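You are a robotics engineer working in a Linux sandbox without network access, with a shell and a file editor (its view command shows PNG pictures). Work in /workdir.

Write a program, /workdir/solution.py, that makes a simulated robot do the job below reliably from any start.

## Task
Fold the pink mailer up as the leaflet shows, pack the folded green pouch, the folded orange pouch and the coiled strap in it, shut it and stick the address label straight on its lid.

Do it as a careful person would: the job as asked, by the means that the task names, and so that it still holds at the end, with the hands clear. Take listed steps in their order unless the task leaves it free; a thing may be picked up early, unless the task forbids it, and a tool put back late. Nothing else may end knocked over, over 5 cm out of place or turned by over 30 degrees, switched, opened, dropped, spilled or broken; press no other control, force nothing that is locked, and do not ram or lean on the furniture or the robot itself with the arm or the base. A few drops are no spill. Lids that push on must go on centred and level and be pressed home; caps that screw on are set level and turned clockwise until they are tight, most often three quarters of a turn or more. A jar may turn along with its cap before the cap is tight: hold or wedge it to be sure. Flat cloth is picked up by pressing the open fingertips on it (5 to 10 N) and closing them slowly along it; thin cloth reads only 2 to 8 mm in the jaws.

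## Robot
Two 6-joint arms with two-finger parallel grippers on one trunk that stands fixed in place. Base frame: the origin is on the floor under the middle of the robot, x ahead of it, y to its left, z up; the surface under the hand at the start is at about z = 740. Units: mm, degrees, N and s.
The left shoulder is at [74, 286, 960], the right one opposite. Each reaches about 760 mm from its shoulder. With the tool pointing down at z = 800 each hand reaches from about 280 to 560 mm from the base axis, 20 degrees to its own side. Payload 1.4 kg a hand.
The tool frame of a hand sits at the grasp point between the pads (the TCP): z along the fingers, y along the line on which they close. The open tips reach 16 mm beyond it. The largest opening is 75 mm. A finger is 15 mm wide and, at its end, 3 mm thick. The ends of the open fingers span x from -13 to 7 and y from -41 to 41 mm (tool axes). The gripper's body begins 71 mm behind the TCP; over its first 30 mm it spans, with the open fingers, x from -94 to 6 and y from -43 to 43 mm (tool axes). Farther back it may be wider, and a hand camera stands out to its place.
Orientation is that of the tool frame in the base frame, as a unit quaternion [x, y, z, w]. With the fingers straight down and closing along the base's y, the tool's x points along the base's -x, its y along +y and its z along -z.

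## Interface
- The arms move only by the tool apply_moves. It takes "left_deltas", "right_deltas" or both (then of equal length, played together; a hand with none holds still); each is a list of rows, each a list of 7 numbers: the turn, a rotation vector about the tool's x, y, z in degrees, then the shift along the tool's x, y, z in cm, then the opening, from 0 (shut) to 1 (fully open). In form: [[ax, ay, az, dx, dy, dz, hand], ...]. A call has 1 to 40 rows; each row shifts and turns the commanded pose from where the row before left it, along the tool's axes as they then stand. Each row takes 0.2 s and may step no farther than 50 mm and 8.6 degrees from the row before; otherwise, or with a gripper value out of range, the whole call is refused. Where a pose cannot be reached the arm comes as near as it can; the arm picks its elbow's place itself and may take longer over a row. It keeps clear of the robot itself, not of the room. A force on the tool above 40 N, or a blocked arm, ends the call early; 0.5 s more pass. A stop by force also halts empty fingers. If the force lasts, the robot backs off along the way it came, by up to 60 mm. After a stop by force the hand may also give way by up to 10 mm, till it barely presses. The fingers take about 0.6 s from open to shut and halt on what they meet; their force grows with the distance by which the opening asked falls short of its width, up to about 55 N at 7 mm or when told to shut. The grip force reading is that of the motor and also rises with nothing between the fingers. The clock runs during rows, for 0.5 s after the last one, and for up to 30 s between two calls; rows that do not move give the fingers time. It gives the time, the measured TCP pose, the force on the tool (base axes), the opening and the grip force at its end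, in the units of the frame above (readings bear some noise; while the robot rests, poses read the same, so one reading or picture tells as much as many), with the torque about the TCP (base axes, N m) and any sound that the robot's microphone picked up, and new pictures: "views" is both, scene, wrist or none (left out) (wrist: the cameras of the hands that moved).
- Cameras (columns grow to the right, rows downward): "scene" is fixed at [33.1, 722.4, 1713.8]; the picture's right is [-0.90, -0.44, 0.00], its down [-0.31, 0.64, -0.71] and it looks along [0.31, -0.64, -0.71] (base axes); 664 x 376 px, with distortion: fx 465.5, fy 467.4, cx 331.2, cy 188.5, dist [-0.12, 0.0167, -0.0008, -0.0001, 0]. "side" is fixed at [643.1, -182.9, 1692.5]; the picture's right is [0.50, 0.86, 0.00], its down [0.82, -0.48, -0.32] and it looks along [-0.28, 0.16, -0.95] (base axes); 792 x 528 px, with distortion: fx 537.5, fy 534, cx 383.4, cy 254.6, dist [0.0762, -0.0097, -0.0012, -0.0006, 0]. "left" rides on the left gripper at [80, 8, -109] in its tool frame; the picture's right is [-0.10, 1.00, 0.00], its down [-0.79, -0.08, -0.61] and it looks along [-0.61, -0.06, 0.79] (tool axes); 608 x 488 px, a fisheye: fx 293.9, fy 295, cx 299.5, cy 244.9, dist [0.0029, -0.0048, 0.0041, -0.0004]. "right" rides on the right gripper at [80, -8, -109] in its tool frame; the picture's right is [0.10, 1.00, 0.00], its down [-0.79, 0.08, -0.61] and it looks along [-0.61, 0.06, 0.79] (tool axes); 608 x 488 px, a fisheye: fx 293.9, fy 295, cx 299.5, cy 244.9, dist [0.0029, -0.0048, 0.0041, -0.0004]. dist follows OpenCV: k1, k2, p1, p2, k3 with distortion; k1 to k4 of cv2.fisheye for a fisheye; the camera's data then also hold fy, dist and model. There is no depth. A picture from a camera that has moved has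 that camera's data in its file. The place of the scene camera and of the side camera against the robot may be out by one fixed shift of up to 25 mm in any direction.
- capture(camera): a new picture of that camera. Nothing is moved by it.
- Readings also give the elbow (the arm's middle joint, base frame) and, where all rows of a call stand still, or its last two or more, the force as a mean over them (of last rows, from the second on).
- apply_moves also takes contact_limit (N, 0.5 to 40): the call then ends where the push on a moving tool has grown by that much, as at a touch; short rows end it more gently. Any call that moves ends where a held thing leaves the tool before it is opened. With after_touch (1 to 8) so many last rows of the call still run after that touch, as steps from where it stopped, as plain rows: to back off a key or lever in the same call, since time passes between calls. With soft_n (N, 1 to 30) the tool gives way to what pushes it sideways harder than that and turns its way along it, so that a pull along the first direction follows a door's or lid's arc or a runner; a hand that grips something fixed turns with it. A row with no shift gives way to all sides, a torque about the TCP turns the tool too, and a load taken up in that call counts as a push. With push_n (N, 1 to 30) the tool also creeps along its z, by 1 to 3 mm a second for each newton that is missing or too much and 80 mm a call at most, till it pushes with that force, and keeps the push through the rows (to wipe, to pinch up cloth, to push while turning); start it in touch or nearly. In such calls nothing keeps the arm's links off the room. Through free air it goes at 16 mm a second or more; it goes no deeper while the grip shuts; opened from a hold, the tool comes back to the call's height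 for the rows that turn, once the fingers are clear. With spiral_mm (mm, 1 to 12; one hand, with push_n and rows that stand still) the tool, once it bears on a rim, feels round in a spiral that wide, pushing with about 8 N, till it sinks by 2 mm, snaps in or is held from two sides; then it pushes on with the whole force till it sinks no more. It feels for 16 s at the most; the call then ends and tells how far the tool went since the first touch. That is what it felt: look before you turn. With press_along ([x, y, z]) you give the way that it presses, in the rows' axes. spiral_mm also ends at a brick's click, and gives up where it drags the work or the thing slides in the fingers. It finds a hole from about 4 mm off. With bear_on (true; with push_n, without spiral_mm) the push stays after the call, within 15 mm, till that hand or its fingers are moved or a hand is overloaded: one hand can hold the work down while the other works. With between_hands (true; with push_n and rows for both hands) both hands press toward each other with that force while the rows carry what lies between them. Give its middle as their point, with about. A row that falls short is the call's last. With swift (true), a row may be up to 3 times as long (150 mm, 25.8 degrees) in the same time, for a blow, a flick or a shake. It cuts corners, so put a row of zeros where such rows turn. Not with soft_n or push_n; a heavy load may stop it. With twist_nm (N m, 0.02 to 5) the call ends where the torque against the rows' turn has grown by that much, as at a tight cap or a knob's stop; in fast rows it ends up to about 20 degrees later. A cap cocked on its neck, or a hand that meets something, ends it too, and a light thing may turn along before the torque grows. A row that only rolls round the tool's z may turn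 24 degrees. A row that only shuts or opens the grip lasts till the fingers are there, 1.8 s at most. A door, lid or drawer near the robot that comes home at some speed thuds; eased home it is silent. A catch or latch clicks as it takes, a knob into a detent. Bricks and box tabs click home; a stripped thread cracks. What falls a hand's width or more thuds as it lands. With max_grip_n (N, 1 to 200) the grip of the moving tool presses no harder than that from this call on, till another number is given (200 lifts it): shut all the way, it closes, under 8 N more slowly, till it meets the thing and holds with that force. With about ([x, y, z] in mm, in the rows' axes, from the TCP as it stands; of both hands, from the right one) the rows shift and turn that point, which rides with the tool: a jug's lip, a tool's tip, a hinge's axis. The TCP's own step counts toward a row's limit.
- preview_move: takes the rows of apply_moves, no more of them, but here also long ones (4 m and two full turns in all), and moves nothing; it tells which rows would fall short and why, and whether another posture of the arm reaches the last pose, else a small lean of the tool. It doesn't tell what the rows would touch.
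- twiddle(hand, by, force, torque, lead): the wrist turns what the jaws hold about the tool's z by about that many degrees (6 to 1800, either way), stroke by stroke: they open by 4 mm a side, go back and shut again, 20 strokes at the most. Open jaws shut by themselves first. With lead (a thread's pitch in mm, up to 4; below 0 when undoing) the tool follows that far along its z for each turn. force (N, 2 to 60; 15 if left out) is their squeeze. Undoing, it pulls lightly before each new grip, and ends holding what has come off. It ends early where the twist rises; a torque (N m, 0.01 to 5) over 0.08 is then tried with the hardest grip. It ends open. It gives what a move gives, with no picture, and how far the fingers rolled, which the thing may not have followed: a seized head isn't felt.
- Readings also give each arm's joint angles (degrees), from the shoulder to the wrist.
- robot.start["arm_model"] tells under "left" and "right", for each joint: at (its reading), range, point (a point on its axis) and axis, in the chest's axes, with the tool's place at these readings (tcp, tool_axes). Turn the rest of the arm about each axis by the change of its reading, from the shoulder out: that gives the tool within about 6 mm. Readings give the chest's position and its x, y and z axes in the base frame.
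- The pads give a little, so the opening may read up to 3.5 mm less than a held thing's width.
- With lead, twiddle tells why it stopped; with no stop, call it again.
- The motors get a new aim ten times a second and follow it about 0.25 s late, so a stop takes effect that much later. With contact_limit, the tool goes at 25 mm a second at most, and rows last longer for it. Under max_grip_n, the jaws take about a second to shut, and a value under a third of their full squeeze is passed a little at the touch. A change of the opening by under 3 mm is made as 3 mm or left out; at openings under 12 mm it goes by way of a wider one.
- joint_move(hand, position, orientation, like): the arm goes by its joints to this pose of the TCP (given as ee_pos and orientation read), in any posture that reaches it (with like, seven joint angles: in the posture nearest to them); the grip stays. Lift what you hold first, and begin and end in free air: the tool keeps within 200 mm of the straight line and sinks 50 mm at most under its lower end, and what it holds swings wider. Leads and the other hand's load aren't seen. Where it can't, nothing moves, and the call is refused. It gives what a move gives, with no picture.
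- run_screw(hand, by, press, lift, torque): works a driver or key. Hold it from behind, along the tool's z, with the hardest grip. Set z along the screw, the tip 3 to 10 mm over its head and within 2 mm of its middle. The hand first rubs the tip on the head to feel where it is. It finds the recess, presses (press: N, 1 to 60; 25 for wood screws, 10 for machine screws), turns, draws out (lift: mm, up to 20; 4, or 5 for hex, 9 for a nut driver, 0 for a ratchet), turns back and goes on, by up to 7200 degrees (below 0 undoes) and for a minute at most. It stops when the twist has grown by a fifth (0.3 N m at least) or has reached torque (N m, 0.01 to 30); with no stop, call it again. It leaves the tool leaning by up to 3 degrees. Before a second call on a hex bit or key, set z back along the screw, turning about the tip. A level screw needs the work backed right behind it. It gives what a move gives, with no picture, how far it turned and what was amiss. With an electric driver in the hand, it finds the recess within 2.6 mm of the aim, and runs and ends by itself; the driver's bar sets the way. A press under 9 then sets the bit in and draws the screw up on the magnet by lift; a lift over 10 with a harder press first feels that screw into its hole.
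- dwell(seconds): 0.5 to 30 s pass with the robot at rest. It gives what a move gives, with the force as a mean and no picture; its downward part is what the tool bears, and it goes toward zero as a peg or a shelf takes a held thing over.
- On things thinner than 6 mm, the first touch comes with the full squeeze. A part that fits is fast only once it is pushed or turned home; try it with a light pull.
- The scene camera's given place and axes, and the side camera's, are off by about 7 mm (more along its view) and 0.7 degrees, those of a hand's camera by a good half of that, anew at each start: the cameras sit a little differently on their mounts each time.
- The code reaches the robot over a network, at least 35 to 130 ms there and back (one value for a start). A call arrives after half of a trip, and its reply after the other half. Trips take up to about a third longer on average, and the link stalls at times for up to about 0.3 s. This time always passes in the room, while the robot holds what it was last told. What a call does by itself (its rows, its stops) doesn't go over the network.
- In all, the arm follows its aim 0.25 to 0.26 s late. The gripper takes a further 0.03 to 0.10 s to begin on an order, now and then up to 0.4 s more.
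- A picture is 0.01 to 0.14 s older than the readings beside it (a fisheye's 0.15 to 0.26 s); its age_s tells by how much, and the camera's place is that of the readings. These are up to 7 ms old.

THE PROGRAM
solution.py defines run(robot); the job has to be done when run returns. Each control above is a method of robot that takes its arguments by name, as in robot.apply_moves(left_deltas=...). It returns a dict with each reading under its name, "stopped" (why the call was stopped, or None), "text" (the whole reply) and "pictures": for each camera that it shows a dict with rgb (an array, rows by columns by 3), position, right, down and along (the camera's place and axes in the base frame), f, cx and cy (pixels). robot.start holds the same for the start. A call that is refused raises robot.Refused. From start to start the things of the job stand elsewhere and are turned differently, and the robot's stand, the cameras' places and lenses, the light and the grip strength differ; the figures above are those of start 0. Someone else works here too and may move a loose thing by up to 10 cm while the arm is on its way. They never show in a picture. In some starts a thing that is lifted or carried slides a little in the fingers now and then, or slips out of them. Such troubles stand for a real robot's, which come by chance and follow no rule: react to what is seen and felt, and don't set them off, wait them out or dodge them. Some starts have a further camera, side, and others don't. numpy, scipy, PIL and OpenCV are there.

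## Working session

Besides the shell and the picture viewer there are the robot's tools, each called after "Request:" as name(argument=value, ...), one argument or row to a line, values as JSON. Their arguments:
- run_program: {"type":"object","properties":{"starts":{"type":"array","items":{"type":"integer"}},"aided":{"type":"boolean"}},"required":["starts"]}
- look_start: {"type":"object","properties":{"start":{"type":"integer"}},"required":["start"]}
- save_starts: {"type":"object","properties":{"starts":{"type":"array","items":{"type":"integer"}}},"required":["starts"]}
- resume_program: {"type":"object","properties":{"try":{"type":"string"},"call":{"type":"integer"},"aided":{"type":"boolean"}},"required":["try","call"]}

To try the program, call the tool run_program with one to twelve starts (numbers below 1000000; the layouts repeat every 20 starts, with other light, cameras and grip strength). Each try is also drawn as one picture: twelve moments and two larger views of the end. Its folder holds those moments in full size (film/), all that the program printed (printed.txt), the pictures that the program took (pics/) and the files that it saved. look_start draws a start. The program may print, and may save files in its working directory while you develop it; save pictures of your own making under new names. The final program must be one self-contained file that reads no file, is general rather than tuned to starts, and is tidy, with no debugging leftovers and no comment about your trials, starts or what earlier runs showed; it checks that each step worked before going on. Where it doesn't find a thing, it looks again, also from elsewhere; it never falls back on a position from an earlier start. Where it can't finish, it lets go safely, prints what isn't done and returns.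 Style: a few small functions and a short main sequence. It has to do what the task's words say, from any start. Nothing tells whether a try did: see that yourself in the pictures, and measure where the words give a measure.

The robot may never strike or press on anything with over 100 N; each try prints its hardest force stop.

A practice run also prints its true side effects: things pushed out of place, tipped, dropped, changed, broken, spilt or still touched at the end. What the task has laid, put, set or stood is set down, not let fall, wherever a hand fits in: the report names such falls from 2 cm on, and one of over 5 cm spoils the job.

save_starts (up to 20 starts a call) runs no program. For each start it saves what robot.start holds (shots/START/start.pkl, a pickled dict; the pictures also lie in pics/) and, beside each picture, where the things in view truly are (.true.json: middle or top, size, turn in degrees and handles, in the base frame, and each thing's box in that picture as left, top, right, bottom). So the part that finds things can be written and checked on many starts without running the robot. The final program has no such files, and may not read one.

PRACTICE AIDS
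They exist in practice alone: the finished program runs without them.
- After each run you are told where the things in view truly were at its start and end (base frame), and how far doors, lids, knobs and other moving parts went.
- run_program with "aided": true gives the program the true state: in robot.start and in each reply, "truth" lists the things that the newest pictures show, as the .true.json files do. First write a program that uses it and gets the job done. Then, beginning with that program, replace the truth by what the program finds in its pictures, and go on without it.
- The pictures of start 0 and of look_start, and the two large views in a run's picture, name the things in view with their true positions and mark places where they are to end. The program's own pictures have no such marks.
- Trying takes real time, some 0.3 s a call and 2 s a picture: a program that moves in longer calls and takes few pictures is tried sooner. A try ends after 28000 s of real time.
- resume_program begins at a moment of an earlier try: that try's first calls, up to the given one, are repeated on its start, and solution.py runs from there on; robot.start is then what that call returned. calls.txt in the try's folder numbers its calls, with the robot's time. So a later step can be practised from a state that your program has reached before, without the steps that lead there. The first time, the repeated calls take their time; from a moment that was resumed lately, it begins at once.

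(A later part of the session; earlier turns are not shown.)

```bash
cd /workdir; cat src/a_base.py src/c_job.py
```

```text
"""Fold the pink mailer, pack the pouches and the strap in it, shut it and label it.

Lengths are mm, angles degrees, forces N. The mailer's frame has its origin under the middle
of the base, u along the front wall to the right, v toward the lid and z up. Way points are
written for the right hand (side 1) and mirrored for the left one (side -1).
"""
import contextlib
import itertools
import re
from collections import namedtuple

import cv2
import numpy as np

TABLE = 740.0
CARD = 2.7
RIGHT, LEFT = 1, -1
FRONT, BACK = -1, 1
X, Y, Z = np.eye(3)
OUT, NEAR = X, -Y
TIP = np.array([0.0, 0.0, 16.0])

Way = namedtuple("Way", "pose gap load")
NO_LOAD = np.zeros(6)


class Trouble(Exception):
    """A step did not go as it should."""


# ---------------------------------------------------------------- geometry

def unit(v):
    return np.asarray(v, float) / np.linalg.norm(v)


def polar(angle):
    return np.array([np.cos(np.radians(angle)), np.sin(np.radians(angle))])


def rot(axis, angle):
    return cv2.Rodrigues(axis * np.radians(angle))[0]


def rotvec(R):
    sine = np.array([R[2, 1] - R[1, 2], R[0, 2] - R[2, 0], R[1, 0] - R[0, 1]]) / 2
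    if np.linalg.norm(sine) < 1e-3 and np.trace(R) > 0:
        return np.degrees(sine)
    return np.degrees(cv2.Rodrigues(np.ascontiguousarray(R))[0].ravel())


def pose(R=np.eye(3), p=(0, 0, 0)):
    T = np.eye(4)
    T[:3, :3], T[:3, 3] = R, p
    return T


def inv(T):
    return pose(T[:3, :3].T, -T[:3, :3].T @ T[:3, 3])


def place(T, points):
    return np.asarray(points, float) @ T[:3, :3].T + T[:3, 3]


def hinge(point, axis, angle):
    R = rot(axis, angle)
    return pose(R, point - R @ point)


def nudge(x):
    """The pose made of a shift x[:3] and a rotation vector x[3:6]."""
    return pose(rot(x[3:6], 1), x[:3])


def blend(A, B, t):
    R = A[:3, :3] @ rot(rotvec(A[:3, :3].T @ B[:3, :3]), t)
    return pose(R, A[:3, 3] * (1 - t) + B[:3, 3] * t)


def apart(A, B):
    """Distance and angle between two poses."""
    return np.linalg.norm(A[:3, 3] - B[:3, 3]), np.linalg.norm(rotvec(A[:3, :3].T @ B[:3, :3]))


def flat(x, y, yaw, z=TABLE):
    return pose(rot(Z, yaw), (x, y, z))


def yaw_of(T):
    return np.degrees(np.arctan2(T[1, 0], T[0, 0]))


def aim(along, camera):
    """Tool axes with the fingers along one direction and the camera's side toward another."""
    z = unit(along)
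    x = unit(camera - z * np.dot(camera, z))
    return np.column_stack([x, np.cross(z, x), z])


def lean(inward, forward=0):
    """Finger direction that leans toward -u and toward +v by these angles."""
    return unit([-np.tan(np.radians(inward)), np.tan(np.radians(forward)), -1])


def slant(angle, bearing):
    """Finger direction that leans by an angle, toward -u at bearing 0 and toward +v at 90."""
    c, s = polar(angle)
    return np.array([-s * polar(bearing)[0], s * polar(bearing)[1], -c])


def rectangle(u0, u1, v0, v1):
    return [(u0, v0), (u1, v0), (u1, v1), (u0, v1)]


def rim(corners, step, z=0.0):
    """Points all round a polygon."""
    corners = np.array(corners, float)
    points = np.vstack([np.linspace(a, b, int(np.linalg.norm(b - a) / step) + 1, endpoint=False)
                        for a, b in zip(corners, np.roll(corners, -1, 0))])
    return np.column_stack([points, np.full(len(points), z)])


def regress(errors, x, prior, sigma, tolerance):
    """One Gauss-Newton step that discounts errors beyond the tolerance."""
    now = errors(x)
    J = np.column_stack([(errors(x + step) - now) / 0.01 for step in np.eye(len(x)) * 0.01])
    change = np.zeros(len(x))
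    for widen in (4, 2, 1, 1, 1):
        weighted = J.T / (1 + ((now + J @ change) / (tolerance * widen)) ** 2) ** 2
        change = -np.linalg.solve(weighted @ J + np.diag(sigma ** -2.0), weighted @ now + (x - prior) / sigma ** 2)
    return x + change, now + J @ change


# ---------------------------------------------------------------- the mailer

def mirrored(half):
    return half + [(-u, v) for u, v in half[::-1]]


def mailer_panels():
    """Each panel of the flat blank: its parent, a point on its crease, the crease's axis, its corners."""
    ear = [(92.4, 59.5), (140, 59.5), (144, 63.5), (144, 99.5), (120, 113), (92.4, 115)]
    wing = [(85, 121), (97.5, 123.5), (109, 131), (120, 142.5), (135.7, 165), (135.7, 202), (85, 220)]
    panels = {
        "base": (None, (0, 0), X, rectangle(-95.7, 95.7, -56.6, 56.6)),
        "front": ("base", (0, -56.6), -X, mirrored([(3, -107), (7, -109.5), (10, -116.6), (93.5, -116.6), (93.5, -56.6)])),
        "back": ("base", (0, 56.6), X, rectangle(-93.5, 93.5, 56.6, 117.3)),
        "lid": ("back", (0, 117.3), X, rectangle(-85, 85, 117.3, 227.1)),
        "tuck": ("lid", (0, 227.1), X, mirrored([(80, 227.1), (80, 260), (78, 269), (74, 275.5), (68, 279.5), (60, 281)])),
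    }
    for s in (RIGHT, LEFT):
        for name, parent, crease, corners in (
                ("outer", "base", 95.7, rectangle(95.7, 156.8, -57.6, 57.6)),
                ("top", ("outer", s), 156.8, rectangle(156.8, 163.6, -53, 53)),
                ("inner", ("top", s), 163.6, [(163.6, -53), (222, -50.3), (222, 50.3), (163.6, 53)]),
                ("front ear", "front", 92.4, [(u, -v) for u, v in ear]),
                ("back ear", "back", 92.4, ear),
                ("wing", "lid", 85, wing)):
            panels[name, s] = (parent, (s * crease, 0), -s * Y, [(s * u, v) for u, v in corners])
    return panels


PANELS = mailer_panels()
RIMS = {name: rim(panel[3], 8, CARD / 2) for name, panel in PANELS.items()}
CREASES = list(PANELS)[1:]
FLAT = dict.fromkeys(CREASES, 0.0)
WALL = {FRONT: "front", BACK: "back"}
WALL_FOOT = np.array([56.6, CARD / 2])
LID_HINGE = np.array([56.6, 62.1])
LID_LENGTH = 109.8


def panel_frames(angles):
    frames = {"base": np.eye(4)}
    for name in CREASES:
        parent, (u, v), axis, _ = PANELS[name]
        frames[name] = frames[parent]
        if angles[name]:
            frames[name] = frames[parent] @ hinge(np.array([u, v, CARD / 2]), axis, angles[name])
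    return frames


def panel_rims(angles):
    frames = panel_frames(angles)
    return [place(frames[name], RIMS[name]) for name in PANELS]


# ---------------------------------------------------------------- the arms

JOINTS = [0, 1, 3, 4, 5, 6]
LEAST_ELBOW = 15.0
GIVE = 57.3 / np.array([72, 72, 68, 10.3, 10.5, 10])
LINK_MASS = np.array([1.3, 1.0, 0.4, 0.35, 0.7])
# An arm's errors: joint offsets, tool pose, base pose, sag of five joints under their own weight.
ERROR_MEAN = np.r_[np.zeros(18), 0.05, 0, 0.6, 0.5, 0]
ERROR_SIGMA = np.array([2.0] * 6 + [3] * 3 + [0.5] * 3 + [3] * 3 + [1] * 3 + [0.1, 0.1, 0.5, 0.5, 0.5])


def read_pose(reading, name):
    q = unit(reading[name + "_orientation"])
    K = np.cross(np.eye(3), q[:3])
    return pose(np.eye(3) + 2 * q[3] * K + 2 * K @ K, reading[name + "_ee_pos"])


def camera_pose(picture):
    u, _, v = np.linalg.svd(np.column_stack([picture["right"], picture["down"], picture["along"]]))
    return pose(u @ v, picture["position"])


def block(*choices):
    return list(itertools.product(*choices))


def hand_parts(gap):
    """Convex parts of a hand in its tool frame; the camera comes last."""
    parts = []
    for s in (1, -1):
        ends = [block((-7, 7), (s * gap / 2, s * (gap / 2 + 3)), (16,)),
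                block((-33, 7), (s * gap / 2, s * (gap / 2 + 7)), (-9,)),
                block((-94, 7), (s * gap / 2, s * (gap / 2 + 28)), (-50, -70))]
        parts += [ends[0] + ends[1], ends[1] + ends[2]]
    return parts + [block((-94, 7), (-50, 50), (-62, -105)), block((-80, -8), (-40, 40), (-105, -200)),
                    block((0, 105), (-25, 25), (-100, -135))]


class Arm:
    """One arm's kinematics, its errors as far as they are known, and what it was last told."""

    def __init__(self, start, side):
        self.side, self.name = side, "right" if side == RIGHT else "left"
        model = start["arm_model"][self.name]
        chest = pose(np.array(start["chest axes"]).T, start["chest position"])
        self.zero, self.limits = np.array(model["at"])[JOINTS], np.array(model["range"])[JOINTS]
        self.limits[2, 0] = LEAST_ELBOW
        self.points = place(chest, np.array(model["point"])[JOINTS])
        self.axes = np.array([unit(chest[:3, :3] @ model["axis"][j]) for j in JOINTS])
        self.tool = self.command = read_pose(start, self.name)
        self.mount = self.camera = inv(self.tool) @ camera_pose(start["pictures"][self.name])
        self.errors = ERROR_MEAN
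        self.joints = self.zero
        self.gap = min(75.0, start[self.name + "_finger_gap"])
        self.goal = Way(self.true_pose(), self.gap, NO_LOAD)

    def forward(self, q):
        """The tool's pose, and a point on each joint's axis with its direction."""
        T, points, axes = np.eye(4), [], []
        for point, axis, angle in zip(self.points, self.axes, q - self.zero):
            points.append(place(T, point))
            axes.append(T[:3, :3] @ axis)
            T = T @ hinge(point, axis, angle)
        return T @ self.tool, np.array(points), np.array(axes)

    def inverse(self, T, q=None):
        """Joint angles for a pose, and how far they stay from their limits (below 0: out of reach)."""
        if q is None:
            wrist = place(T, (-44, 0, -166)) - self.points[0]
            q = np.array([self.side * np.degrees(np.arctan2(wrist[1], wrist[0])), 30, 90, 50, 90, 0])
            q[5] = self.side * rotvec(self.forward(q)[0][:3, :3].T @ T[:3, :3])[2]
        weight = np.array([1, 1, 1, 3, 3, 3.0])
        for _ in range(25):
            now, points, axes = self.forward(q)
            error = np.r_[T[:3, 3] - now[:3, 3], rotvec(T[:3, :3] @ now[:3, :3].T)] * weight
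            if np.abs(error).max() < 0.05:
                break
            J = np.vstack([np.radians(np.cross(axes, now[:3, 3] - points)).T, axes.T]) * weight[:, None]
            step = np.linalg.solve(J.T @ J + 0.05 * np.eye(6), J.T @ error)
            if q[2] < LEAST_ELBOW - 7 and step[2] < 0:
                J[:, 2] = 0
                step = np.linalg.solve(J.T @ J + 0.05 * np.eye(6), J.T @ error)
            q = q + step * min(1, 20 / np.abs(step).max())
            q[2] = max(q[2], LEAST_ELBOW - 8)
        margin = np.minimum(q - self.limits[:, 0], self.limits[:, 1] - q).min()
        return q, margin if np.abs(error).max() < 1 else -99

    def weight_torques(self, q):
        T, points, axes = self.forward(q)
        centres = np.vstack([(points[1:4] + points[2:5]) / 2, points[5], place(T, (-40, 0, -100))])
        levers = np.array([LINK_MASS[j:] @ (centres[j:] - points[j + 1]) for j in range(5)]) / 1000
        return np.r_[0, (axes[1:] * np.cross(levers, -9.81 * Z)).sum(1)]

    @staticmethod
    def base_error(errors):
        centre = pose(p=(350, 0, TABLE))
        return centre @ nudge(errors[12:18]) @ inv(centre)

    def true_pose(self, q=None, errors=None, torques=None):
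        """Where the tool really is when the joints read q."""
        q = self.joints if q is None else q
        errors = self.errors if errors is None else errors
        torques = self.weight_torques(q) if torques is None else torques
        bent = q + errors[:6] + np.r_[0, errors[18:]] * torques
        return self.base_error(errors) @ self.forward(bent)[0] @ nudge(errors[6:12])

    def joints_for(self, way, q):
        """The joint angles to ask for, so that the soft arm is at the way point and bears its load."""
        bent = self.inverse(inv(self.base_error(self.errors)) @ way.pose @ inv(nudge(self.errors[6:12])), q)[0]
        q = bent - self.errors[:6]
        q = q - np.r_[0, self.errors[18:]] * self.weight_torques(q)
        if way.load.any():
            _, points, axes = self.forward(bent)
            levers = np.cross(axes, way.pose[:3, 3] - points)
            give = GIVE * (levers @ way.load[:3] / 1000 + axes @ way.load[3:])
            shift, turn = np.linalg.norm(np.radians(give) @ levers), np.linalg.norm(give @ axes)
            q = q + give / max(1, np.abs(give).max() / 12.8, shift / 120, turn / 26)
        return q

    def nearest(self, q):
        """The pose of these joint angles; beyond their limits, the most like it with the fingertips in place."""
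        want, (low, high) = self.forward(q)[0], (self.limits + (1.5, -1.5)).T
        free, q = (low < q) & (q < high), np.clip(q, low, high)
        for _ in range(0 if free.all() else 5):
            now, points, axes = self.forward(q)
            error = np.r_[place(want, TIP) - place(now, TIP), 0.3 * rotvec(want[:3, :3] @ now[:3, :3].T)]
            J = np.vstack([np.radians(np.cross(axes, place(now, TIP) - points)).T, 0.3 * axes.T]) * free
            q = np.clip(q + np.linalg.solve(J.T @ J + 0.02 * np.eye(6), J.T @ error), low, high)
        return self.forward(q)[0]

    def reaches(self, way, margin=8, elbow=33):
        """Whether the hand can take this way point, clear of the trunk and with the elbow bent."""
        x, _, z = place(way.pose, np.vstack(hand_parts(way.gap))).T
        q, room = self.inverse(way.pose)
        return (x > np.where(z < 855, 168, 125)).all() and room > margin and q[2] > elbow

    def solids(self, gap):
        """Convex parts of the hand, the wrist and the forearm, where they are now."""
        T = self.true_pose()
        _, points, _ = self.forward(self.joints)
        cube = np.array(block((-1, 1), (-1, 1), (-1, 1)))
        links = [np.vstack([a + 42 * cube, b + 42 * cube])
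                 for a, b in ((points[2], points[3]), (points[3], place(T, (-44, 0, -175))))]
        return links + [place(T, part) for part in hand_parts(gap)]


# ---------------------------------------------------------------- moving and looking

def wrench(T, force, point=TIP):
    """A force at a point of the hand, as force and torque about the tool."""
    return np.r_[force, np.cross(T[:3, :3] @ point / 1000, force)]


def unloaded(way):
    return way._replace(load=NO_LOAD)


def raised(way, height):
    return way._replace(pose=pose(p=height * Z) @ way.pose, load=NO_LOAD)


def withdrawn(way, distance):
    return way._replace(pose=way.pose @ pose(p=-distance * Z), load=NO_LOAD)


class Job:
    """The robot, and all that is known about the things on the table."""

    def __init__(self, robot):
        self.robot, self.reading = robot, robot.start
        self.arms = {s: Arm(robot.start, s) for s in (RIGHT, LEFT)}
        self.box, self.angles, self.fixed = None, dict(FLAT), set()
        self.sightings, self.views, self.things = [], [], {}
        self.done, self.clicks = set(), 0
        self.table = self.stations = None

    def call(self, control, **arguments):
        try:
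            reply = getattr(self.robot, control)(**arguments)
        except self.robot.Refused as refusal:
            raise Trouble(f"{control} was refused: {refusal}")
        self.reading = {**self.reading, **reply}
        self.clicks += sum(line.count("click") for line in reply["text"].split("\n") if line.startswith("heard"))
< truncated lines 373-409 >
...= Way(blend(a.pose, b.pose, t), a.gap + (b.gap - a.gap) * t, a.load + (b.load - a.load) * t)
                    joints[s] = arm.joints_for(arm.goal, joints[s])
                    aims[-1][s] = arm.nearest(joints[s]), arm.goal.gap
        self.play(aims, options)

    def bridge(self, aims):
        """Put aims in between wherever one row cannot get from one to the next."""
        last, rows = {s: arm.command for s, arm in self.arms.items()}, []
        for aimed in aims:
            count = int(max(np.divide(apart(last[s], T), (48, 8.4)).max() for s, (T, _) in aimed.items())) + 1
            rows += [{s: (blend(last[s], T, k / count), gap) for s, (T, gap) in aimed.items()} for k in range(1, count + 1)]
            last.update({s: T for s, (T, _) in aimed.items()})
        return rows

    def play(self, aims, options):
        """Send the aims as rows; go on after a harmless stop or a row that fell short."""
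        hitches = 0
        while aims:
            aims, rows = self.bridge(aims), {}
            for aimed in aims[:40]:
                for s, (T, gap) in aimed.items():
                    arm = self.arms[s]
                    step, arm.command, arm.gap = inv(arm.command) @ T, T, gap
                    row = [*rotvec(step[:3, :3]), *step[:3, 3] / 10, np.clip(gap / 75, 0, 1)]
                    rows.setdefault(arm.name + "_deltas", []).append([float(x) for x in row])
            reply = self.call("apply_moves", **rows, **options)
            fault = re.search(r"(?:stopped in|out of reach[^\n]*?) row (\d+)", reply["text"])
            if not fault and not reply["stopped"]:
                aims = aims[40:]
                continue
            wanted = {s: (arm.command, arm.gap) for s, arm in self.arms.items()}
            for s, arm in self.arms.items():
                if reply["stopped"]:
                    arm.command = read_pose(self.reading, arm.name)
                elif s in aims[0] and not self.take_bearings(arm):
                    arm.command = aims[int(fault.group(1)) - 1][s][0]
            hitches += 1
            if not fault or hitches > 6 or reply["stopped"] and "left the tool" not in reply["stopped"]:
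                raise Trouble(reply["stopped"] or "a pose is out of reach")
            row = int(fault.group(1)) - 1 if reply["stopped"] else int(fault.group(1)) + hitches - 1
            aims = [{**wanted, **aimed} if reply["stopped"] else aimed for aimed in aims[row:] or aims[-1:] * (hitches < 2)]

    def take_bearings(self, arm):
        """Make the measured pose the commanded one, if the robot allows it."""
        measured = read_pose(self.reading, arm.name)
        try:
            self.call("joint_move", hand=arm.name, position=list(self.reading[arm.name + "_ee_pos"]),
                      orientation=list(self.reading[arm.name + "_orientation"]),
                      like=list(self.reading[arm.name + "_joint angles"]))
        except Trouble:
            return False
        arm.command = measured
        return True

    def go(self, s, *ways, **options):
        self.move({s: ways}, **options)

    def travel(self, s, way, **options):
        """Go to a way point in free air, turning the way that the joints can follow."""
        arm = self.arms[s]
        start, end = arm.inverse(arm.goal.pose, arm.joints)[0], arm.inverse(way.pose)[0]
        between = [pose(arm.forward(start + (end - start) * t)[0][:3, :3], blend(arm.goal.pose, way.pose, t)[:3, 3])
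                   for t in ((1 / 3, 2 / 3) if apart(arm.goal.pose, way.pose)[1] > 60 else ())]
        self.go(s, *[Way(T, way.gap, NO_LOAD) for T in between], way, speed=220, spin=41, **options)

    def push(self, s, ways, speed=50, share=1.0, spin=35):
        """Move one hand while the other, which holds the mailer down, takes up the sideways push."""
        holder = self.arms[-s].goal

        def counter(way):
            side = -share * way.load[:2]
            side = side * min(1, 6 / (np.linalg.norm(side) + 1e-6))
            return holder._replace(load=wrench(holder.pose, np.r_[side, holder.load[2]]))

        self.move({s: ways, -s: [counter(way) for way in ways]}, speed, spin)

    def catch_up(self, sides, axes, within):
        """Push a little harder till the fingertips have made up, along these axes, what friction held them back."""
        for _ in range(4):
            lags = {s: axes * (place(self.arms[s].goal.pose, TIP) - place(self.arms[s].true_pose(), TIP)) for s in sides}
            if max(np.linalg.norm(lag) for lag in lags.values()) < within:
                return
            goals = {s: self.arms[s].goal for s in sides}
            self.move({s: [goal._replace(load=goal.load + wrench(goal.pose, 1.4 * lags[s] / max(np.linalg.norm(lags[s]), within + 3)))] * 2
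                       for s, goal in goals.items()})

    def wait(self, seconds, s=RIGHT):
        self.go(s, *[self.arms[s].goal] * int(seconds * 5))

    def view(self, s):
        """A picture from a hand's camera, once the arm has come to rest."""
        arm, other = self.arms[s], self.arms[-s]
        for _ in range(8):
            before = arm.true_pose()
            self.wait(0.2, s)
            if np.divide(apart(before, arm.true_pose()), (1.2, 0.25)).max() < 1:
                break
        picture = self.call("capture", camera=arm.name)["pictures"][arm.name]
        return View(picture, arm.true_pose() @ arm.camera, arm.solids(self.gap(s))[2:-2] + other.solids(self.gap(-s)))

    def fixed_views(self):
        solids = [part for s, arm in self.arms.items() for part in arm.solids(self.gap(s))]
        pictures = [self.call("capture", camera=name)["pictures"][name]
                    for name in ("scene", "side") if name in self.robot.start["pictures"]]
        return [View(picture, camera_pose(picture), solids) for picture in pictures]

    def rest_way(self, s):
        """Beside the mailer, out of the other hand's way, with the camera on it."""
        x, y = self.box[:2, 3]
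        v, z, leaning, gap = (-25, 190, 40, 75) if "tray" in self.done else (max(min(0, 310 - x), -70), 140, 35, 0)
        along = slant(leaning, np.degrees(np.arctan2(20 - v, 170)))
        return self.way(s, (175, v, z), along, -along * (1, 1, 0), gap, frame=flat(x, y, -90))

    def rest(self, s):
        way = self.rest_way(s)
        distance, angle = apart(self.arms[s].goal.pose, way.pose)
        if distance > 25 or angle > 10:
            self.travel(s, way, max_grip_n=200)

    def look(self, s, unsure=None):
        """From the hand's place of rest, measure where the mailer is and how far its creases are folded."""
        unsure = unsure or {}
        wider = {n: (a - 30, a + 30) for n, a in self.angles.items() if a and n not in self.fixed}
        for side, steps, swing in ((s, ((8, 2), (3, 1)), unsure), (s, ((28, 4), (12, 1), (5, 1)), {**wider, **unsure}),
                                   (-s, ((28, 4), (12, 1), (5, 1)), {**wider, **unsure})):
            if side != s and self.arms[side].goal.load.any():
                break
            self.rest(side)
            view = self.view(side)
            box, angles = search_mailer(view, self.box, self.angles, swing, steps)
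            loose = [n for n in CREASES if (angles[n] or n in swing) and n not in self.fixed]
            _, box, angles, count, share = fit_outline(view, box, angles, loose, (1.0, 0.25), 20.0, (10, 6, 4, 3))
            if count > 50 and share > 0.6:
                self.box, self.angles = box, angles
                return
        raise Trouble("the mailer is not seen clearly")

    def let_go(self):
        """Unload both hands, free what they pinch and draw them back from the work."""
        for s, arm in self.arms.items():
            arm.goal = Way(arm.true_pose(), arm.gap, NO_LOAD)
        for s, arm in sorted(self.arms.items(), key=lambda item: -item[1].goal.pose[2, 3]):
            self.take_bearings(arm)
            if self.box is None or apart(arm.goal.pose, self.rest_way(s).pose)[0] < 30:
                continue
            loose = arm.goal._replace(gap=min(75, self.gap(s) + 12) if self.gap(s) > 1.5 else 0)
            self.go(s, loose, loose, loose, withdrawn(loose, 50), speed=60, max_grip_n=200)
            u, v, z = self.tip(s)
            self.go(s, raised(arm.goal, max(0, 125 - z)), speed=80)
            if v > 35 and u < 190:
                self.go(s, arm.goal._replace(pose=pose(p=s * (190 - u) * self.box[:3, 0]) @ arm.goal.pose), speed=80)
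            self.rest(s)


def until(job, what, done, step, *arguments, tries=3):
    """Do a step till it has worked; after trouble, let go and look anew."""
    for _ in range(tries):
        if done():
            return
        try:
            step(job, *arguments)
        except Trouble as trouble:
            print(f"{what}: {trouble}")
            job.let_go()
            job.look(RIGHT, {n: (a - 60, a + 60) for n, a in job.angles.items() if a and n not in job.fixed})
    if not done():
        raise Trouble(f"could not {what}")


# ---------------------------------------------------------------- getting to know the table

def park(job, s):
    job.travel(s, job.way(s, (400, 0, 210), -Z, gap=75, frame=flat(310, 0, -90)))


def viewpoints(job, s, count):
    """Varied way points from which the camera sees the flat blank behind the open fingers."""
    arm, random, ways = job.arms[s], np.random.default_rng(len(job.sightings)), []
    sight = unit(TIP - arm.mount[:3, 3])
    for roll in np.linspace(95, -25, count):
        for attempt in range(200):
            target = place(job.box, (random.uniform(-70, 70), random.uniform(0, 150), 0))
            bearing = np.degrees(np.arctan2(*(target - arm.points[0])[1::-1]))
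            R = (rot(Z, bearing) @ rot(Y, random.uniform(-45, 8)) @ rot(X, random.uniform(-30, 30))
                 @ rot(Z, s * (roll + random.uniform(-1, 1) * attempt / 2)) @ np.diag([-1.0, 1, -1]))
            ray = R @ sight
            tip = target - ray * random.uniform(95, 170) / max(-ray[2], 0.01)
            way = Way(pose(R, tip - R @ TIP), 75, NO_LOAD)
            hand = place(way.pose, np.vstack(hand_parts(75)))
            if ray[2] < -0.5 and hand[:, 0].max() < 560 and (s * hand[:, 1]).max() < 270 and arm.reaches(way):
                ways.append(way)
                break
    return ways


def solve_errors(job, sightings):
    """Both arms' errors and the blank's places that explain the sightings best; also how far each is off."""
    arms, size = list(job.arms.values()), len(ERROR_MEAN)
    places = {key: box for _, _, _, key, box in sightings}
    torques = [job.arms[s].weight_torques(q) for s, q, *_ in sightings]

    def errors(x):
        own = dict(zip(job.arms, x[:2 * size].reshape(2, -1)))
        boxes = {key: box @ flat(*d, 0) for (key, box), d in zip(places.items(), x[2 * size:].reshape(-1, 3))}
        misses = [inv(boxes[key] @ eye @ inv(job.arms[s].camera)) @ job.arms[s].true_pose(q, own[s], torque)
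                  for (s, q, eye, key, _), torque in zip(sightings, torques)]
        return np.concatenate([np.r_[miss[:3, 3], 4 * rotvec(miss[:3, :3])] for miss in misses])

    prior = np.r_[ERROR_MEAN, ERROR_MEAN, np.zeros(3 * len(places))]
    sigma = np.r_[ERROR_SIGMA, ERROR_SIGMA, np.full(3 * len(places), 50.0)]
    x = prior
    for tolerance in (50, 10, 4):
        x, left = regress(errors, x, prior, sigma, tolerance)
    for arm, own in zip(arms, x[:2 * size].reshape(2, -1)):
        arm.errors = own
        arm.goal = arm.goal._replace(pose=arm.true_pose())
    job.box = list(places.values())[-1] @ flat(*x[-3:], 0)
    return np.abs(left).reshape(-1, 6).max(1)


def calibrate(job):
    """Learn the arms' errors from pictures of the flat blank, which has to lie still meanwhile."""
    for _ in range(3):
        sightings, views, key = [], [], job.reading["time_s"]
        for s, count in ((RIGHT, 5), (LEFT, 5), (RIGHT, 1)):
            park(job, -s)
            for way in viewpoints(job, s, count):
                job.travel(s, way)
                view = job.view(s)
                box, _ = search_mailer(view, job.box, FLAT, {}, ((30, 4), (14, 1), (6, 1)))
                eye, box, _, agree, share = fit_outline(view, box, FLAT, [], (15.0, 4.0), 0.01, (28, 20, 12, 8, 5, 4))
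                if agree > 60 and share > 0.75:
                    job.box = box
                    sightings.append((s, job.arms[s].joints, inv(box) @ eye, key, box))
                    views.append(view)
        if min(sum(s == side for s, *_ in sightings) for side in job.arms) < 3:
            continue
        job.views = job.views[-20:] + list(zip(views, sightings))
        for s, arm in job.arms.items():
            arm.camera = find_mount(arm, [view for view, sighting in job.views if sighting[0] == s])
        if solve_errors(job, job.sightings + sightings)[-len(sightings):].max() < 6:
            job.sightings += sightings
            for view, (s, q, *_) in job.views:
                view.camera = job.arms[s].true_pose(q) @ job.arms[s].camera
            return
    raise Trouble("could not measure the blank")


def overview(job, s, offsets, x=400):
    """Pictures of the table from high up on the hand's own side."""
    views = []
    for u in offsets:
        job.travel(s, job.way(s, (u, 0, 230), lean(np.interp(u, (20, 220), (16, 0)), 12), (0.85, -0.5, 0), gap=75, frame=flat(x, 0, -90)), max_grip_n=200)
        views.append(job.view(s))
    return views


def locate(job, name, views=()):
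    """Find a thing anywhere on the table: in these views, else in new ones from elsewhere."""
    s = LEFT if name == "label" else RIGHT
    for more in (lambda: views, lambda: overview(job, s, (240, 420), 440), job.fixed_views, lambda: overview(job, s, (560, 330), 340)):
        seen = more()
        score, where = find_exactly(name, seen, flat(450, -300 * s, 0), 400) if seen else (0, None)
        if score > 0.4:
            job.things[name] = where
            return
    raise Trouble(f"could not find the {name}")


def survey(job):
    """Find the blank, calibrate on it, then find the other things and the free part of the table."""
    views = [View(picture, camera_pose(picture)) for picture in job.robot.start["pictures"].values()]
    for s in sorted(job.arms, key=lambda s: s * job.arms[s].goal.pose[1, 3]):
        park(job, s)
    score, job.box = find("mailer", views + job.fixed_views(), flat(380, 0, 0), 320, 8)
    if score < 0.25:
        score, job.box = find("mailer", overview(job, RIGHT, (100, 300)), flat(380, 0, 0), 320, 8)
    if score < 0.25:
        raise Trouble("could not find the mailer")
    calibrate(job)
    seen = {}
    for s, offsets in ((RIGHT, (20, 220, 420, 600)), (LEFT, (200, 400))):
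        seen[s] = overview(job, s, offsets)
        park(job, s)
    for name in (*ITEMS, "label"):
        locate(job, name, seen[LEFT if name == "label" else RIGHT])
    job.table = Table(seen[RIGHT] + seen[LEFT] + [view for view, _ in job.views], job.box, job.things)
```

```bash
cd /workdir; cat src/b_vision.py; cat tmp/lg.sh; cat tmp/env.py
```

```text
# ---------------------------------------------------------------- seeing

def project(picture, points):
    """Pixels of points given in the camera's frame."""
    x, y, z = np.moveaxis(points, -1, 0)
    k = picture["dist"]
    if picture.get("model") == "fisheye":
        r = np.hypot(x, y) + 1e-9
        t = np.arctan2(r, z)
        t2 = np.minimum(t * t, 2.2)
        scale = t * (1 + t2 * (k[0] + t2 * (k[1] + t2 * (k[2] + t2 * k[3])))) / r
        u, v = x * scale, y * scale
    else:
        a, b = x / np.maximum(z, 1), y / np.maximum(z, 1)
        r2 = np.minimum(a * a + b * b, 2)
        scale = 1 + r2 * (k[0] + r2 * (k[1] + r2 * k[4]))
        u = a * scale + 2 * k[2] * a * b + k[3] * (r2 + 2 * a * a)
        v = b * scale + k[2] * (r2 + 2 * b * b) + 2 * k[3] * a * b
    return np.stack([picture["f"] * u + picture["cx"], picture["fy"] * v + picture["cy"]], -1)


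def sample(image, pixels):
    return cv2.remap(image, np.float32(pixels[..., 0]), np.float32(pixels[..., 1]), cv2.INTER_LINEAR)


class View:
    """A picture, its camera's pose, and the pixels that the arms leave clear."""

    def __init__(self, picture, camera, solids=()):
        self.picture, self.camera = picture, camera
        hidden = np.zeros(picture["rgb"].shape[:2], np.uint8)
        for solid in solids:
            a, b = np.triu_indices(len(solid), 1)
            points = place(inv(camera), np.linspace(solid[a], solid[b], 5).reshape(-1, 3))
            points = points[points[:, 2] > 0.1 * np.linalg.norm(points, axis=1)]
            if len(points) > 2:
                cv2.fillConvexPoly(hidden, cv2.convexHull(np.int32(project(picture, points))), 1)
        if picture.get("model") == "fisheye":
            rows, columns = np.indices(hidden.shape)
            hidden[np.hypot(columns - picture["cx"], rows - picture["cy"]) > 1.07 * picture["f"]] = 1
        self.clear = 1 - cv2.dilate(hidden, np.ones((9, 9)))

    def pixels(self, points):
        return project(self.picture, place(inv(self.camera), points))

    def smooth(self):
        return cv2.GaussianBlur(np.float32(self.picture["rgb"]), (0, 0), 0.8)

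    def magenta(self):
        """About linear in how much of a pixel the card covers, also where it is over-exposed."""
        rgb = self.smooth()
        return rgb @ np.float32([1, -2, 1]) + np.maximum(rgb[..., 1] - 170, 0)

    def colours(self):
        """Red against green, blue against green and brightness, all as logarithms."""
        red, green, blue = cv2.split(np.log(self.smooth() + 8))
        return red - green, blue - green, green

    def evidence(self, kind):
        """From -1 to 1 for each pixel, how much it looks like this kind of thing; 0 where it is hidden."""
        return np.clip(kind(*self.colours()), -1, 1) * self.clear

    def plan(self, image, plane, radius, step):
        """The image as it falls on a plane, as a square map with u along its columns."""
        ticks = np.arange(-radius, radius + 0.1, step)
        u, v = np.meshgrid(ticks, ticks)
        return sample(np.float32(image), self.pixels(place(plane, np.dstack([u, v, 0 * u]))))

    def silhouette(self, box, angles, shrink=1):
        mask = np.zeros(self.clear[::shrink, ::shrink].shape, np.uint8)
        rims = panel_rims(angles)
        pixels = np.int32(self.pixels(place(box, np.vstack(rims))) * (16 / shrink))
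        for outline in np.split(pixels, np.cumsum([len(r) for r in rims[:-1]])):
            cv2.fillPoly(mask, [outline], 1, shift=4)
        return mask


def pink(red, blue, light):
    """Pink card; where it is over-exposed it fades to white, which counts a little."""
    least = np.clip(0.17 - 0.3 * (light - 4.9), 0.05, 0.17)
    white = np.minimum((light - 5.27) / 0.05, (red + blue + 0.04) / 0.03)
    return np.maximum(np.minimum(red + blue - least, red - 0.75 * least) / 0.07, np.minimum(white, 0.35))


def paper(red, blue, light):
    return np.minimum((light - 4.75) / 0.25, (0.17 - red - blue) / 0.07)


def cream(red, blue, light):
    return np.minimum((light - 4.8) / 0.3, (-0.08 - blue) / 0.08)


def wood(red, blue, light):
    """The table top: the warmest colour that fills much of the picture."""
    warm = red - blue
    usual = np.percentile(warm[(light > 3.4) & (warm > 0.25)], 85)
    return np.minimum(warm - max(0.76 * usual, 0.42), 0.15 - red - blue) / 0.04


def green(red, blue, light):
    return np.minimum(-0.1 - red, 0.3 - blue) / 0.12


def orange(red, blue, light):
    return (red - blue - 0.95) / 0.3


def navy(red, blue, light):
    return (blue - 0.25) / 0.1


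def slate(red, blue, light):
    return np.minimum(0.08 - red, 4.75 - light) / 0.1


# A thing's look: its patches as colour and polygons, their height, and the turns that differ.
Look = namedtuple("Look", "patches height turns")
ENDS = rectangle(-48, -12, -23, 23), rectangle(12, 48, -23, 23)
BAND = rectangle(-11, 11, -24, 24)
LOOKS = {
    "mailer": Look([(pink, [panel[3] for panel in PANELS.values()])], CARD, 360),
    "green pouch": Look([(green, ENDS[:1]), (cream, [BAND]), (green, ENDS[1:])], 14, 180),
    "orange pouch": Look([(orange, ENDS[:1]), (cream, [BAND]), (pink, ENDS[1:])], 14, 360),
    "strap": Look([(navy, [[20 * polar(a) for a in range(0, 360, 20)]])], 12, 1),
    "label": Look([(paper, [rectangle(-30, 30, -40, 40)]), (slate, [rectangle(-58, 58, 42, 100)])], 75, 360),
}


def find(name, views, plane, radius, step, turns=None, patches=None):
    """The best place for a thing on a plane: a score up to 1 and its pose."""
    patches = LOOKS[name].patches[:patches]
    level = plane @ pose(p=(0, 0, LOOKS[name].height))
    size = int(max(np.linalg.norm(o, axis=1).max() for _, outlines in patches for o in outlines) / step) + 6
    reach = (int(radius / step) + size) * step
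    seen = np.maximum(sum(view.plan(view.clear, level, reach, step) for view in views), 1)
    maps = {kind: sum(view.plan(view.evidence(kind), level, reach, step) for view in views) / seen for kind in dict(patches)}
    found = []
    for turn in np.arange(0, LOOKS[name].turns, 6) if turns is None else turns:
        scores = 0
        for kind, outlines in patches:
            inside = np.zeros((2 * size + 1,) * 2, np.uint8)
            for outline in outlines:
                cv2.fillPoly(inside, [np.int32((np.array(outline) @ rot(Z, turn)[:2, :2].T / step + size) * 16)], 1, shift=4)
            around = cv2.dilate(inside, cv2.getStructuringElement(cv2.MORPH_ELLIPSE, (9, 9))) - inside
            template = np.float32(inside / inside.sum() - around / around.sum()) / (2 * len(patches))
            scores = scores + cv2.matchTemplate(maps[kind], template, cv2.TM_CCORR)
        _, score, _, spot = cv2.minMaxLoc(scores)
        found.append((score, *(np.array(spot) - int(radius / step)) * step, turn))
    score, u, v, turn = max(found)
    return score, plane @ flat(u, v, turn, 0)


def find_exactly(name, views, plane, radius):
    score, rough = find(name, views, plane, radius, 3 if radius < 200 else 4)
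    turns = np.arange(-7, 7.1, 1) if LOOKS[name].turns > 1 else [0]
    return score, find(name, views, rough, 8, 1, turns, 1 if name == "label" else None)[1]


def find_edges(view, magenta, pixels, normals, radius):
    """Along each normal, how far out the pink ends, and whether it clearly does."""
    reach = np.arange(-radius - 3, radius + 3.1, 0.5)
    lines = pixels[:, None] + reach[:, None] * normals[:, None]
    profile = sample(magenta[1], lines)
    seen = sample(np.float32(view.clear), lines) > 0.99
    drop = cv2.GaussianBlur(profile[:, :-6] - profile[:, 6:], (5, 1), 1) * seen[:, :-6] * seen[:, 6:]
    best = np.argmax(drop * (1 - 0.5 * (reach[3:-3] / (radius + 2)) ** 2), 1)
    offset = reach[3:-3][best]
    level = sample(magenta[0], pixels[:, None] + (offset[:, None] + np.arange(-3, 3.1, 0.5))[..., None] * normals[:, None])
    high, low = level[:, :2].mean(1, keepdims=True), level[:, -2:].mean(1, keepdims=True)
    offset = offset + (np.clip((level - low) / np.maximum(high - low, 1e-3), 0, 1).sum(1) - 6.5) / 2
    return offset, drop[np.arange(len(best)), best] > 0.7


def outline_points(view, box, angles):
    """The rim points that lie on the mailer's visible outline, with their outward normals in the picture."""
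    frames, rims = panel_frames(angles), panel_rims(angles)
    points = place(box, np.vstack(rims))
    ahead = place(box, np.vstack([np.roll(r, -1, 0) for r in rims]))
    faces = np.vstack([np.tile((box @ frames[name])[:3, 2], (len(RIMS[name]), 1)) for name in PANELS])
    pixels = view.pixels(points)
    along = view.pixels(ahead) - pixels
    normals = along[:, ::-1] * (1, -1) / (np.linalg.norm(along, axis=1, keepdims=True) + 1e-9)
    shape = np.float32(view.silhouette(box, angles))
    out, within = (sample(shape, pixels[:, None] + sign * np.array([[3.0], [6.0]]) * normals[:, None]).max(1) for sign in (1, -1))
    normals[within < out] *= -1
    bulge = np.abs(((view.pixels(points + faces * CARD / 2) - pixels) * normals).sum(1))
    clear = sample(np.float32(view.clear), pixels[:, None] + np.array([[-4.0], [4.0]]) * normals[:, None]).min(1) > 0.99
    chosen = np.flatnonzero((np.minimum(out, within) < 0.01) & clear & (np.linalg.norm(along, axis=1) > 1))
    return chosen, pixels[chosen], normals[chosen], bulge[chosen]


def fit_outline(view, box, angles, loose, camera_sigma, box_sigma, radii):
    """Fit camera, mailer and loose creases to the pink outline; also tell how many of its points agree."""
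    magenta = view.magenta(), np.clip(pink(*view.colours()), -1, 1)
    sigma = np.r_[np.repeat(camera_sigma, 3), box_sigma, box_sigma, box_sigma / 2, [5.0] * len(loose)]
    x = prior = np.zeros(len(sigma))
    camera, agree, total = view.camera, 0, 1

    def state(x):
        return camera @ nudge(x), box @ flat(*x[6:9], 0), {**angles, **{n: angles[n] + d for n, d in zip(loose, x[9:])}}

    for radius in radii:
        view.camera, *now = state(x)
        chosen, pixels, normals, bulge = outline_points(view, *now)
        if len(chosen) < 20:
            break
        offset, sharp = find_edges(view, magenta, pixels, normals, radius)
        target = (pixels * normals).sum(1) + offset - bulge

        def errors(x):
            eye, frame, folds = state(x)
            seen = project(view.picture, place(inv(eye) @ frame, np.vstack(panel_rims(folds))[chosen]))
            return ((seen * normals).sum(1) - target)[sharp] / 1.5

        x, left = regress(errors, x, prior, sigma, max(radius / 8, 0.7))
        agree, total = (np.abs(left) < 1.3).sum(), 0.4 * len(chosen) + 0.6 * sharp.sum()
    view.camera = camera
    return (*state(x), agree, agree / total)


def search_mailer(view, box, angles, unsure, steps):
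    """Move the mailer and its unsure creases till its silhouette covers the pink best."""
    evidence = np.ascontiguousarray(view.evidence(pink)[::2, ::2])

    def cover(frame, folds):
        return float((evidence * view.silhouette(frame, folds, 2)).sum())

    def swing(folds):
        for name, (low, high) in unsure.items():
            trials = [{**folds, name: a} for a in (folds[name], *np.arange(low, high + 1, 5.0))]
            folds = max(trials, key=lambda f: cover(box, f) - 0.5 * abs(f[name] - angles[name]))
        return folds

    folds = swing(angles)
    for step, count in steps:
        shifts = np.arange(-count, count + 1) * step
        trials = [box @ flat(u, v, turn, 0) for u in shifts for v in shifts for turn in (0, -step / 2, step / 2)]
        box = max(trials, key=lambda frame: cover(frame, folds))
    return box, swing(folds)


def finger_edges():
    """Points on the edges of the open fingertips, each with a second point on the edge and one inside."""
    edges = []
    for a, b, inside in (((7, 40.3, 15), (7, 44.1, -7), (7, 37.5, 0)), ((7, 38.1, 16), (7, 39.7, 16), (7, 38.5, 0)),
                         ((6, 37.5, 16), (-5, 37.5, 16), (7, 40.5, 0))):
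        edges += [np.array([p, p + 0.01 * np.subtract(b, a), inside]) * (1, s, 1) for p in np.linspace(a, b, 8) for s in (1, -1)]
    return np.array(edges)


def find_mount(arm, views):
    """The hand camera's pose on the tool, from where the open fingers stand out against the pink card."""
    magenta, edges = np.mean([view.magenta() for view in views], 0), finger_edges()

    def seen(shift):
        point, ahead, inside = np.moveaxis(project(views[0].picture, place(inv(arm.mount), edges - shift)), 1, 0)
        normals = (ahead - point)[:, ::-1] * (1, -1) / np.linalg.norm(ahead - point, axis=1, keepdims=True)
        return point, normals * np.sign(((point - inside) * normals).sum(1, keepdims=True))

    def profile(shift, reach):
        point, normals = seen(shift)
        return sample(magenta, point[:, None] + np.array(reach)[:, None] * normals[:, None])

    ticks = np.arange(-12, 12.1, 2)
    shift = max(np.array(block(ticks, ticks, ticks[::2])), key=lambda s: np.diff(profile(s, (-1.5, 1.5))).mean())
    for _ in range(5):
        point, normals = seen(shift)
        level = profile(shift, np.arange(-2.5, 2.6, 0.5))
        low, high = level[:, :2].mean(1, keepdims=True), level[:, -2:].mean(1, keepdims=True)
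        offset = (5.5 - np.clip((level - low) / np.maximum(high - low, 1e-3), 0, 1).sum(1)) / 2
        shift = regress(lambda s: ((seen(s)[0] - point) * normals).sum(1) - offset, shift, 0, np.full(3, 6.0), 1.5)[0]
    return pose(p=shift) @ arm.mount

#!/bin/bash
# lg.sh run from S... : condensed logs
R=$1; F=$2; shift; shift
for S in "$@"; do echo "== $S"; awk -v a=$F '$1+0>=a || $1 !~ /^[0-9]+$/' /workdir/runs/${R}_start$S/log.txt | grep -v "find .*pouch 0.[5-9]\|find strap 0.[5-9]\|find label 0.[5-9]\|CALIBRATE\|find mailer 0.[5-9]" | sed -E 's/ +/ /g; s/ \(the readings are from after the stop\)//; s/; the commanded pose is now the measured one//; s/, approached as far as the arm can: row [0-9]+//; s/ \(1 is at the shoulder\)//; s/(solve \[[^]]*\]).*/\1/; s/^ //' | awk '{ if ($3 ~ /^[A-Z_]+$/ && $3!="END" && $3!="TROUBLE") {printf "%s", (p?"\n":""); p=1; printf "%s", $0} else if (p && $3=="look") {$1="";$2="";$3=""; print " ->" $0; p=0} else {if (p) print ""; p=0; print}} END{print ""}' | sed -E 's/ +/ /g' | cut -c1-${W:-200}; done
import sys,os,pickle,glob,json,types,time
sys.path.insert(0,'/workdir/tmp'); from mont import mont
os.chdir('/workdir'); _src=''.join(open(f).read() for f in sorted(glob.glob('src/[a-f]_*.py')))
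exec(compile(_src,'main','exec'))
np.set_printoptions(precision=1,suppress=True,linewidth=200)
_m=sys.modules['sol']=types.ModuleType('sol'); _m.__dict__.update(globals())
def xyy(T): return f"({T[0,3]:.0f},{T[1,3]:.0f},{yaw_of(T):.0f})"
def state(run,S,call=None):
    f=sorted(glob.glob(f'runs/{run:03d}_start{S}/state*.pkl'))[-1] if call is None else f'runs/{run:03d}_start{S}/state{call:03d}.pkl'
    return pickle.load(open(f,'rb'))
def loadview(f):
    d=pickle.load(open(f[:-4]+'.pkl','rb')); p=dict(d['picture'],rgb=cv2.imread(f[:-4]+'.jpg')[...,::-1].copy()); v=View(p,d['camera'])
    v.clear=np.unpackbits(d['clear'])[:v.clear.size].reshape(v.clear.shape); return v,d
def overlay(v,box,ang,cam=None):
    im=v.picture['rgb'][...,::-1].copy(); im[v.clear==0]=im[v.clear==0]//4*3; c0=v.camera
    if cam is not None: v.camera=cam
    ch,px,n,b=outline_points(v,box,ang); v.camera=c0
    for p in px+n*b[:,None]: cv2.circle(im,tuple(np.int32(p*16)),20,(0,255,0),-1,cv2.LINE_AA,4)
    return im
def surveyed(run,S):
    fs=sorted(glob.glob(f'runs/{run:03d}_start{S}/state*.pkl')); job=pickle.load(open(fs[2],'rb'))[0]; n=int(fs[2][-7:-4])
    V=[loadview(f)[0] for f in sorted(glob.glob(f'runs/{run:03d}_start{S}/v*.jpg')) if 41<int(f.split('/v')[-1][:3])<=n]
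    job.table=Table(V+[v for v,_ in job.views],job.box,job.things); return job
```

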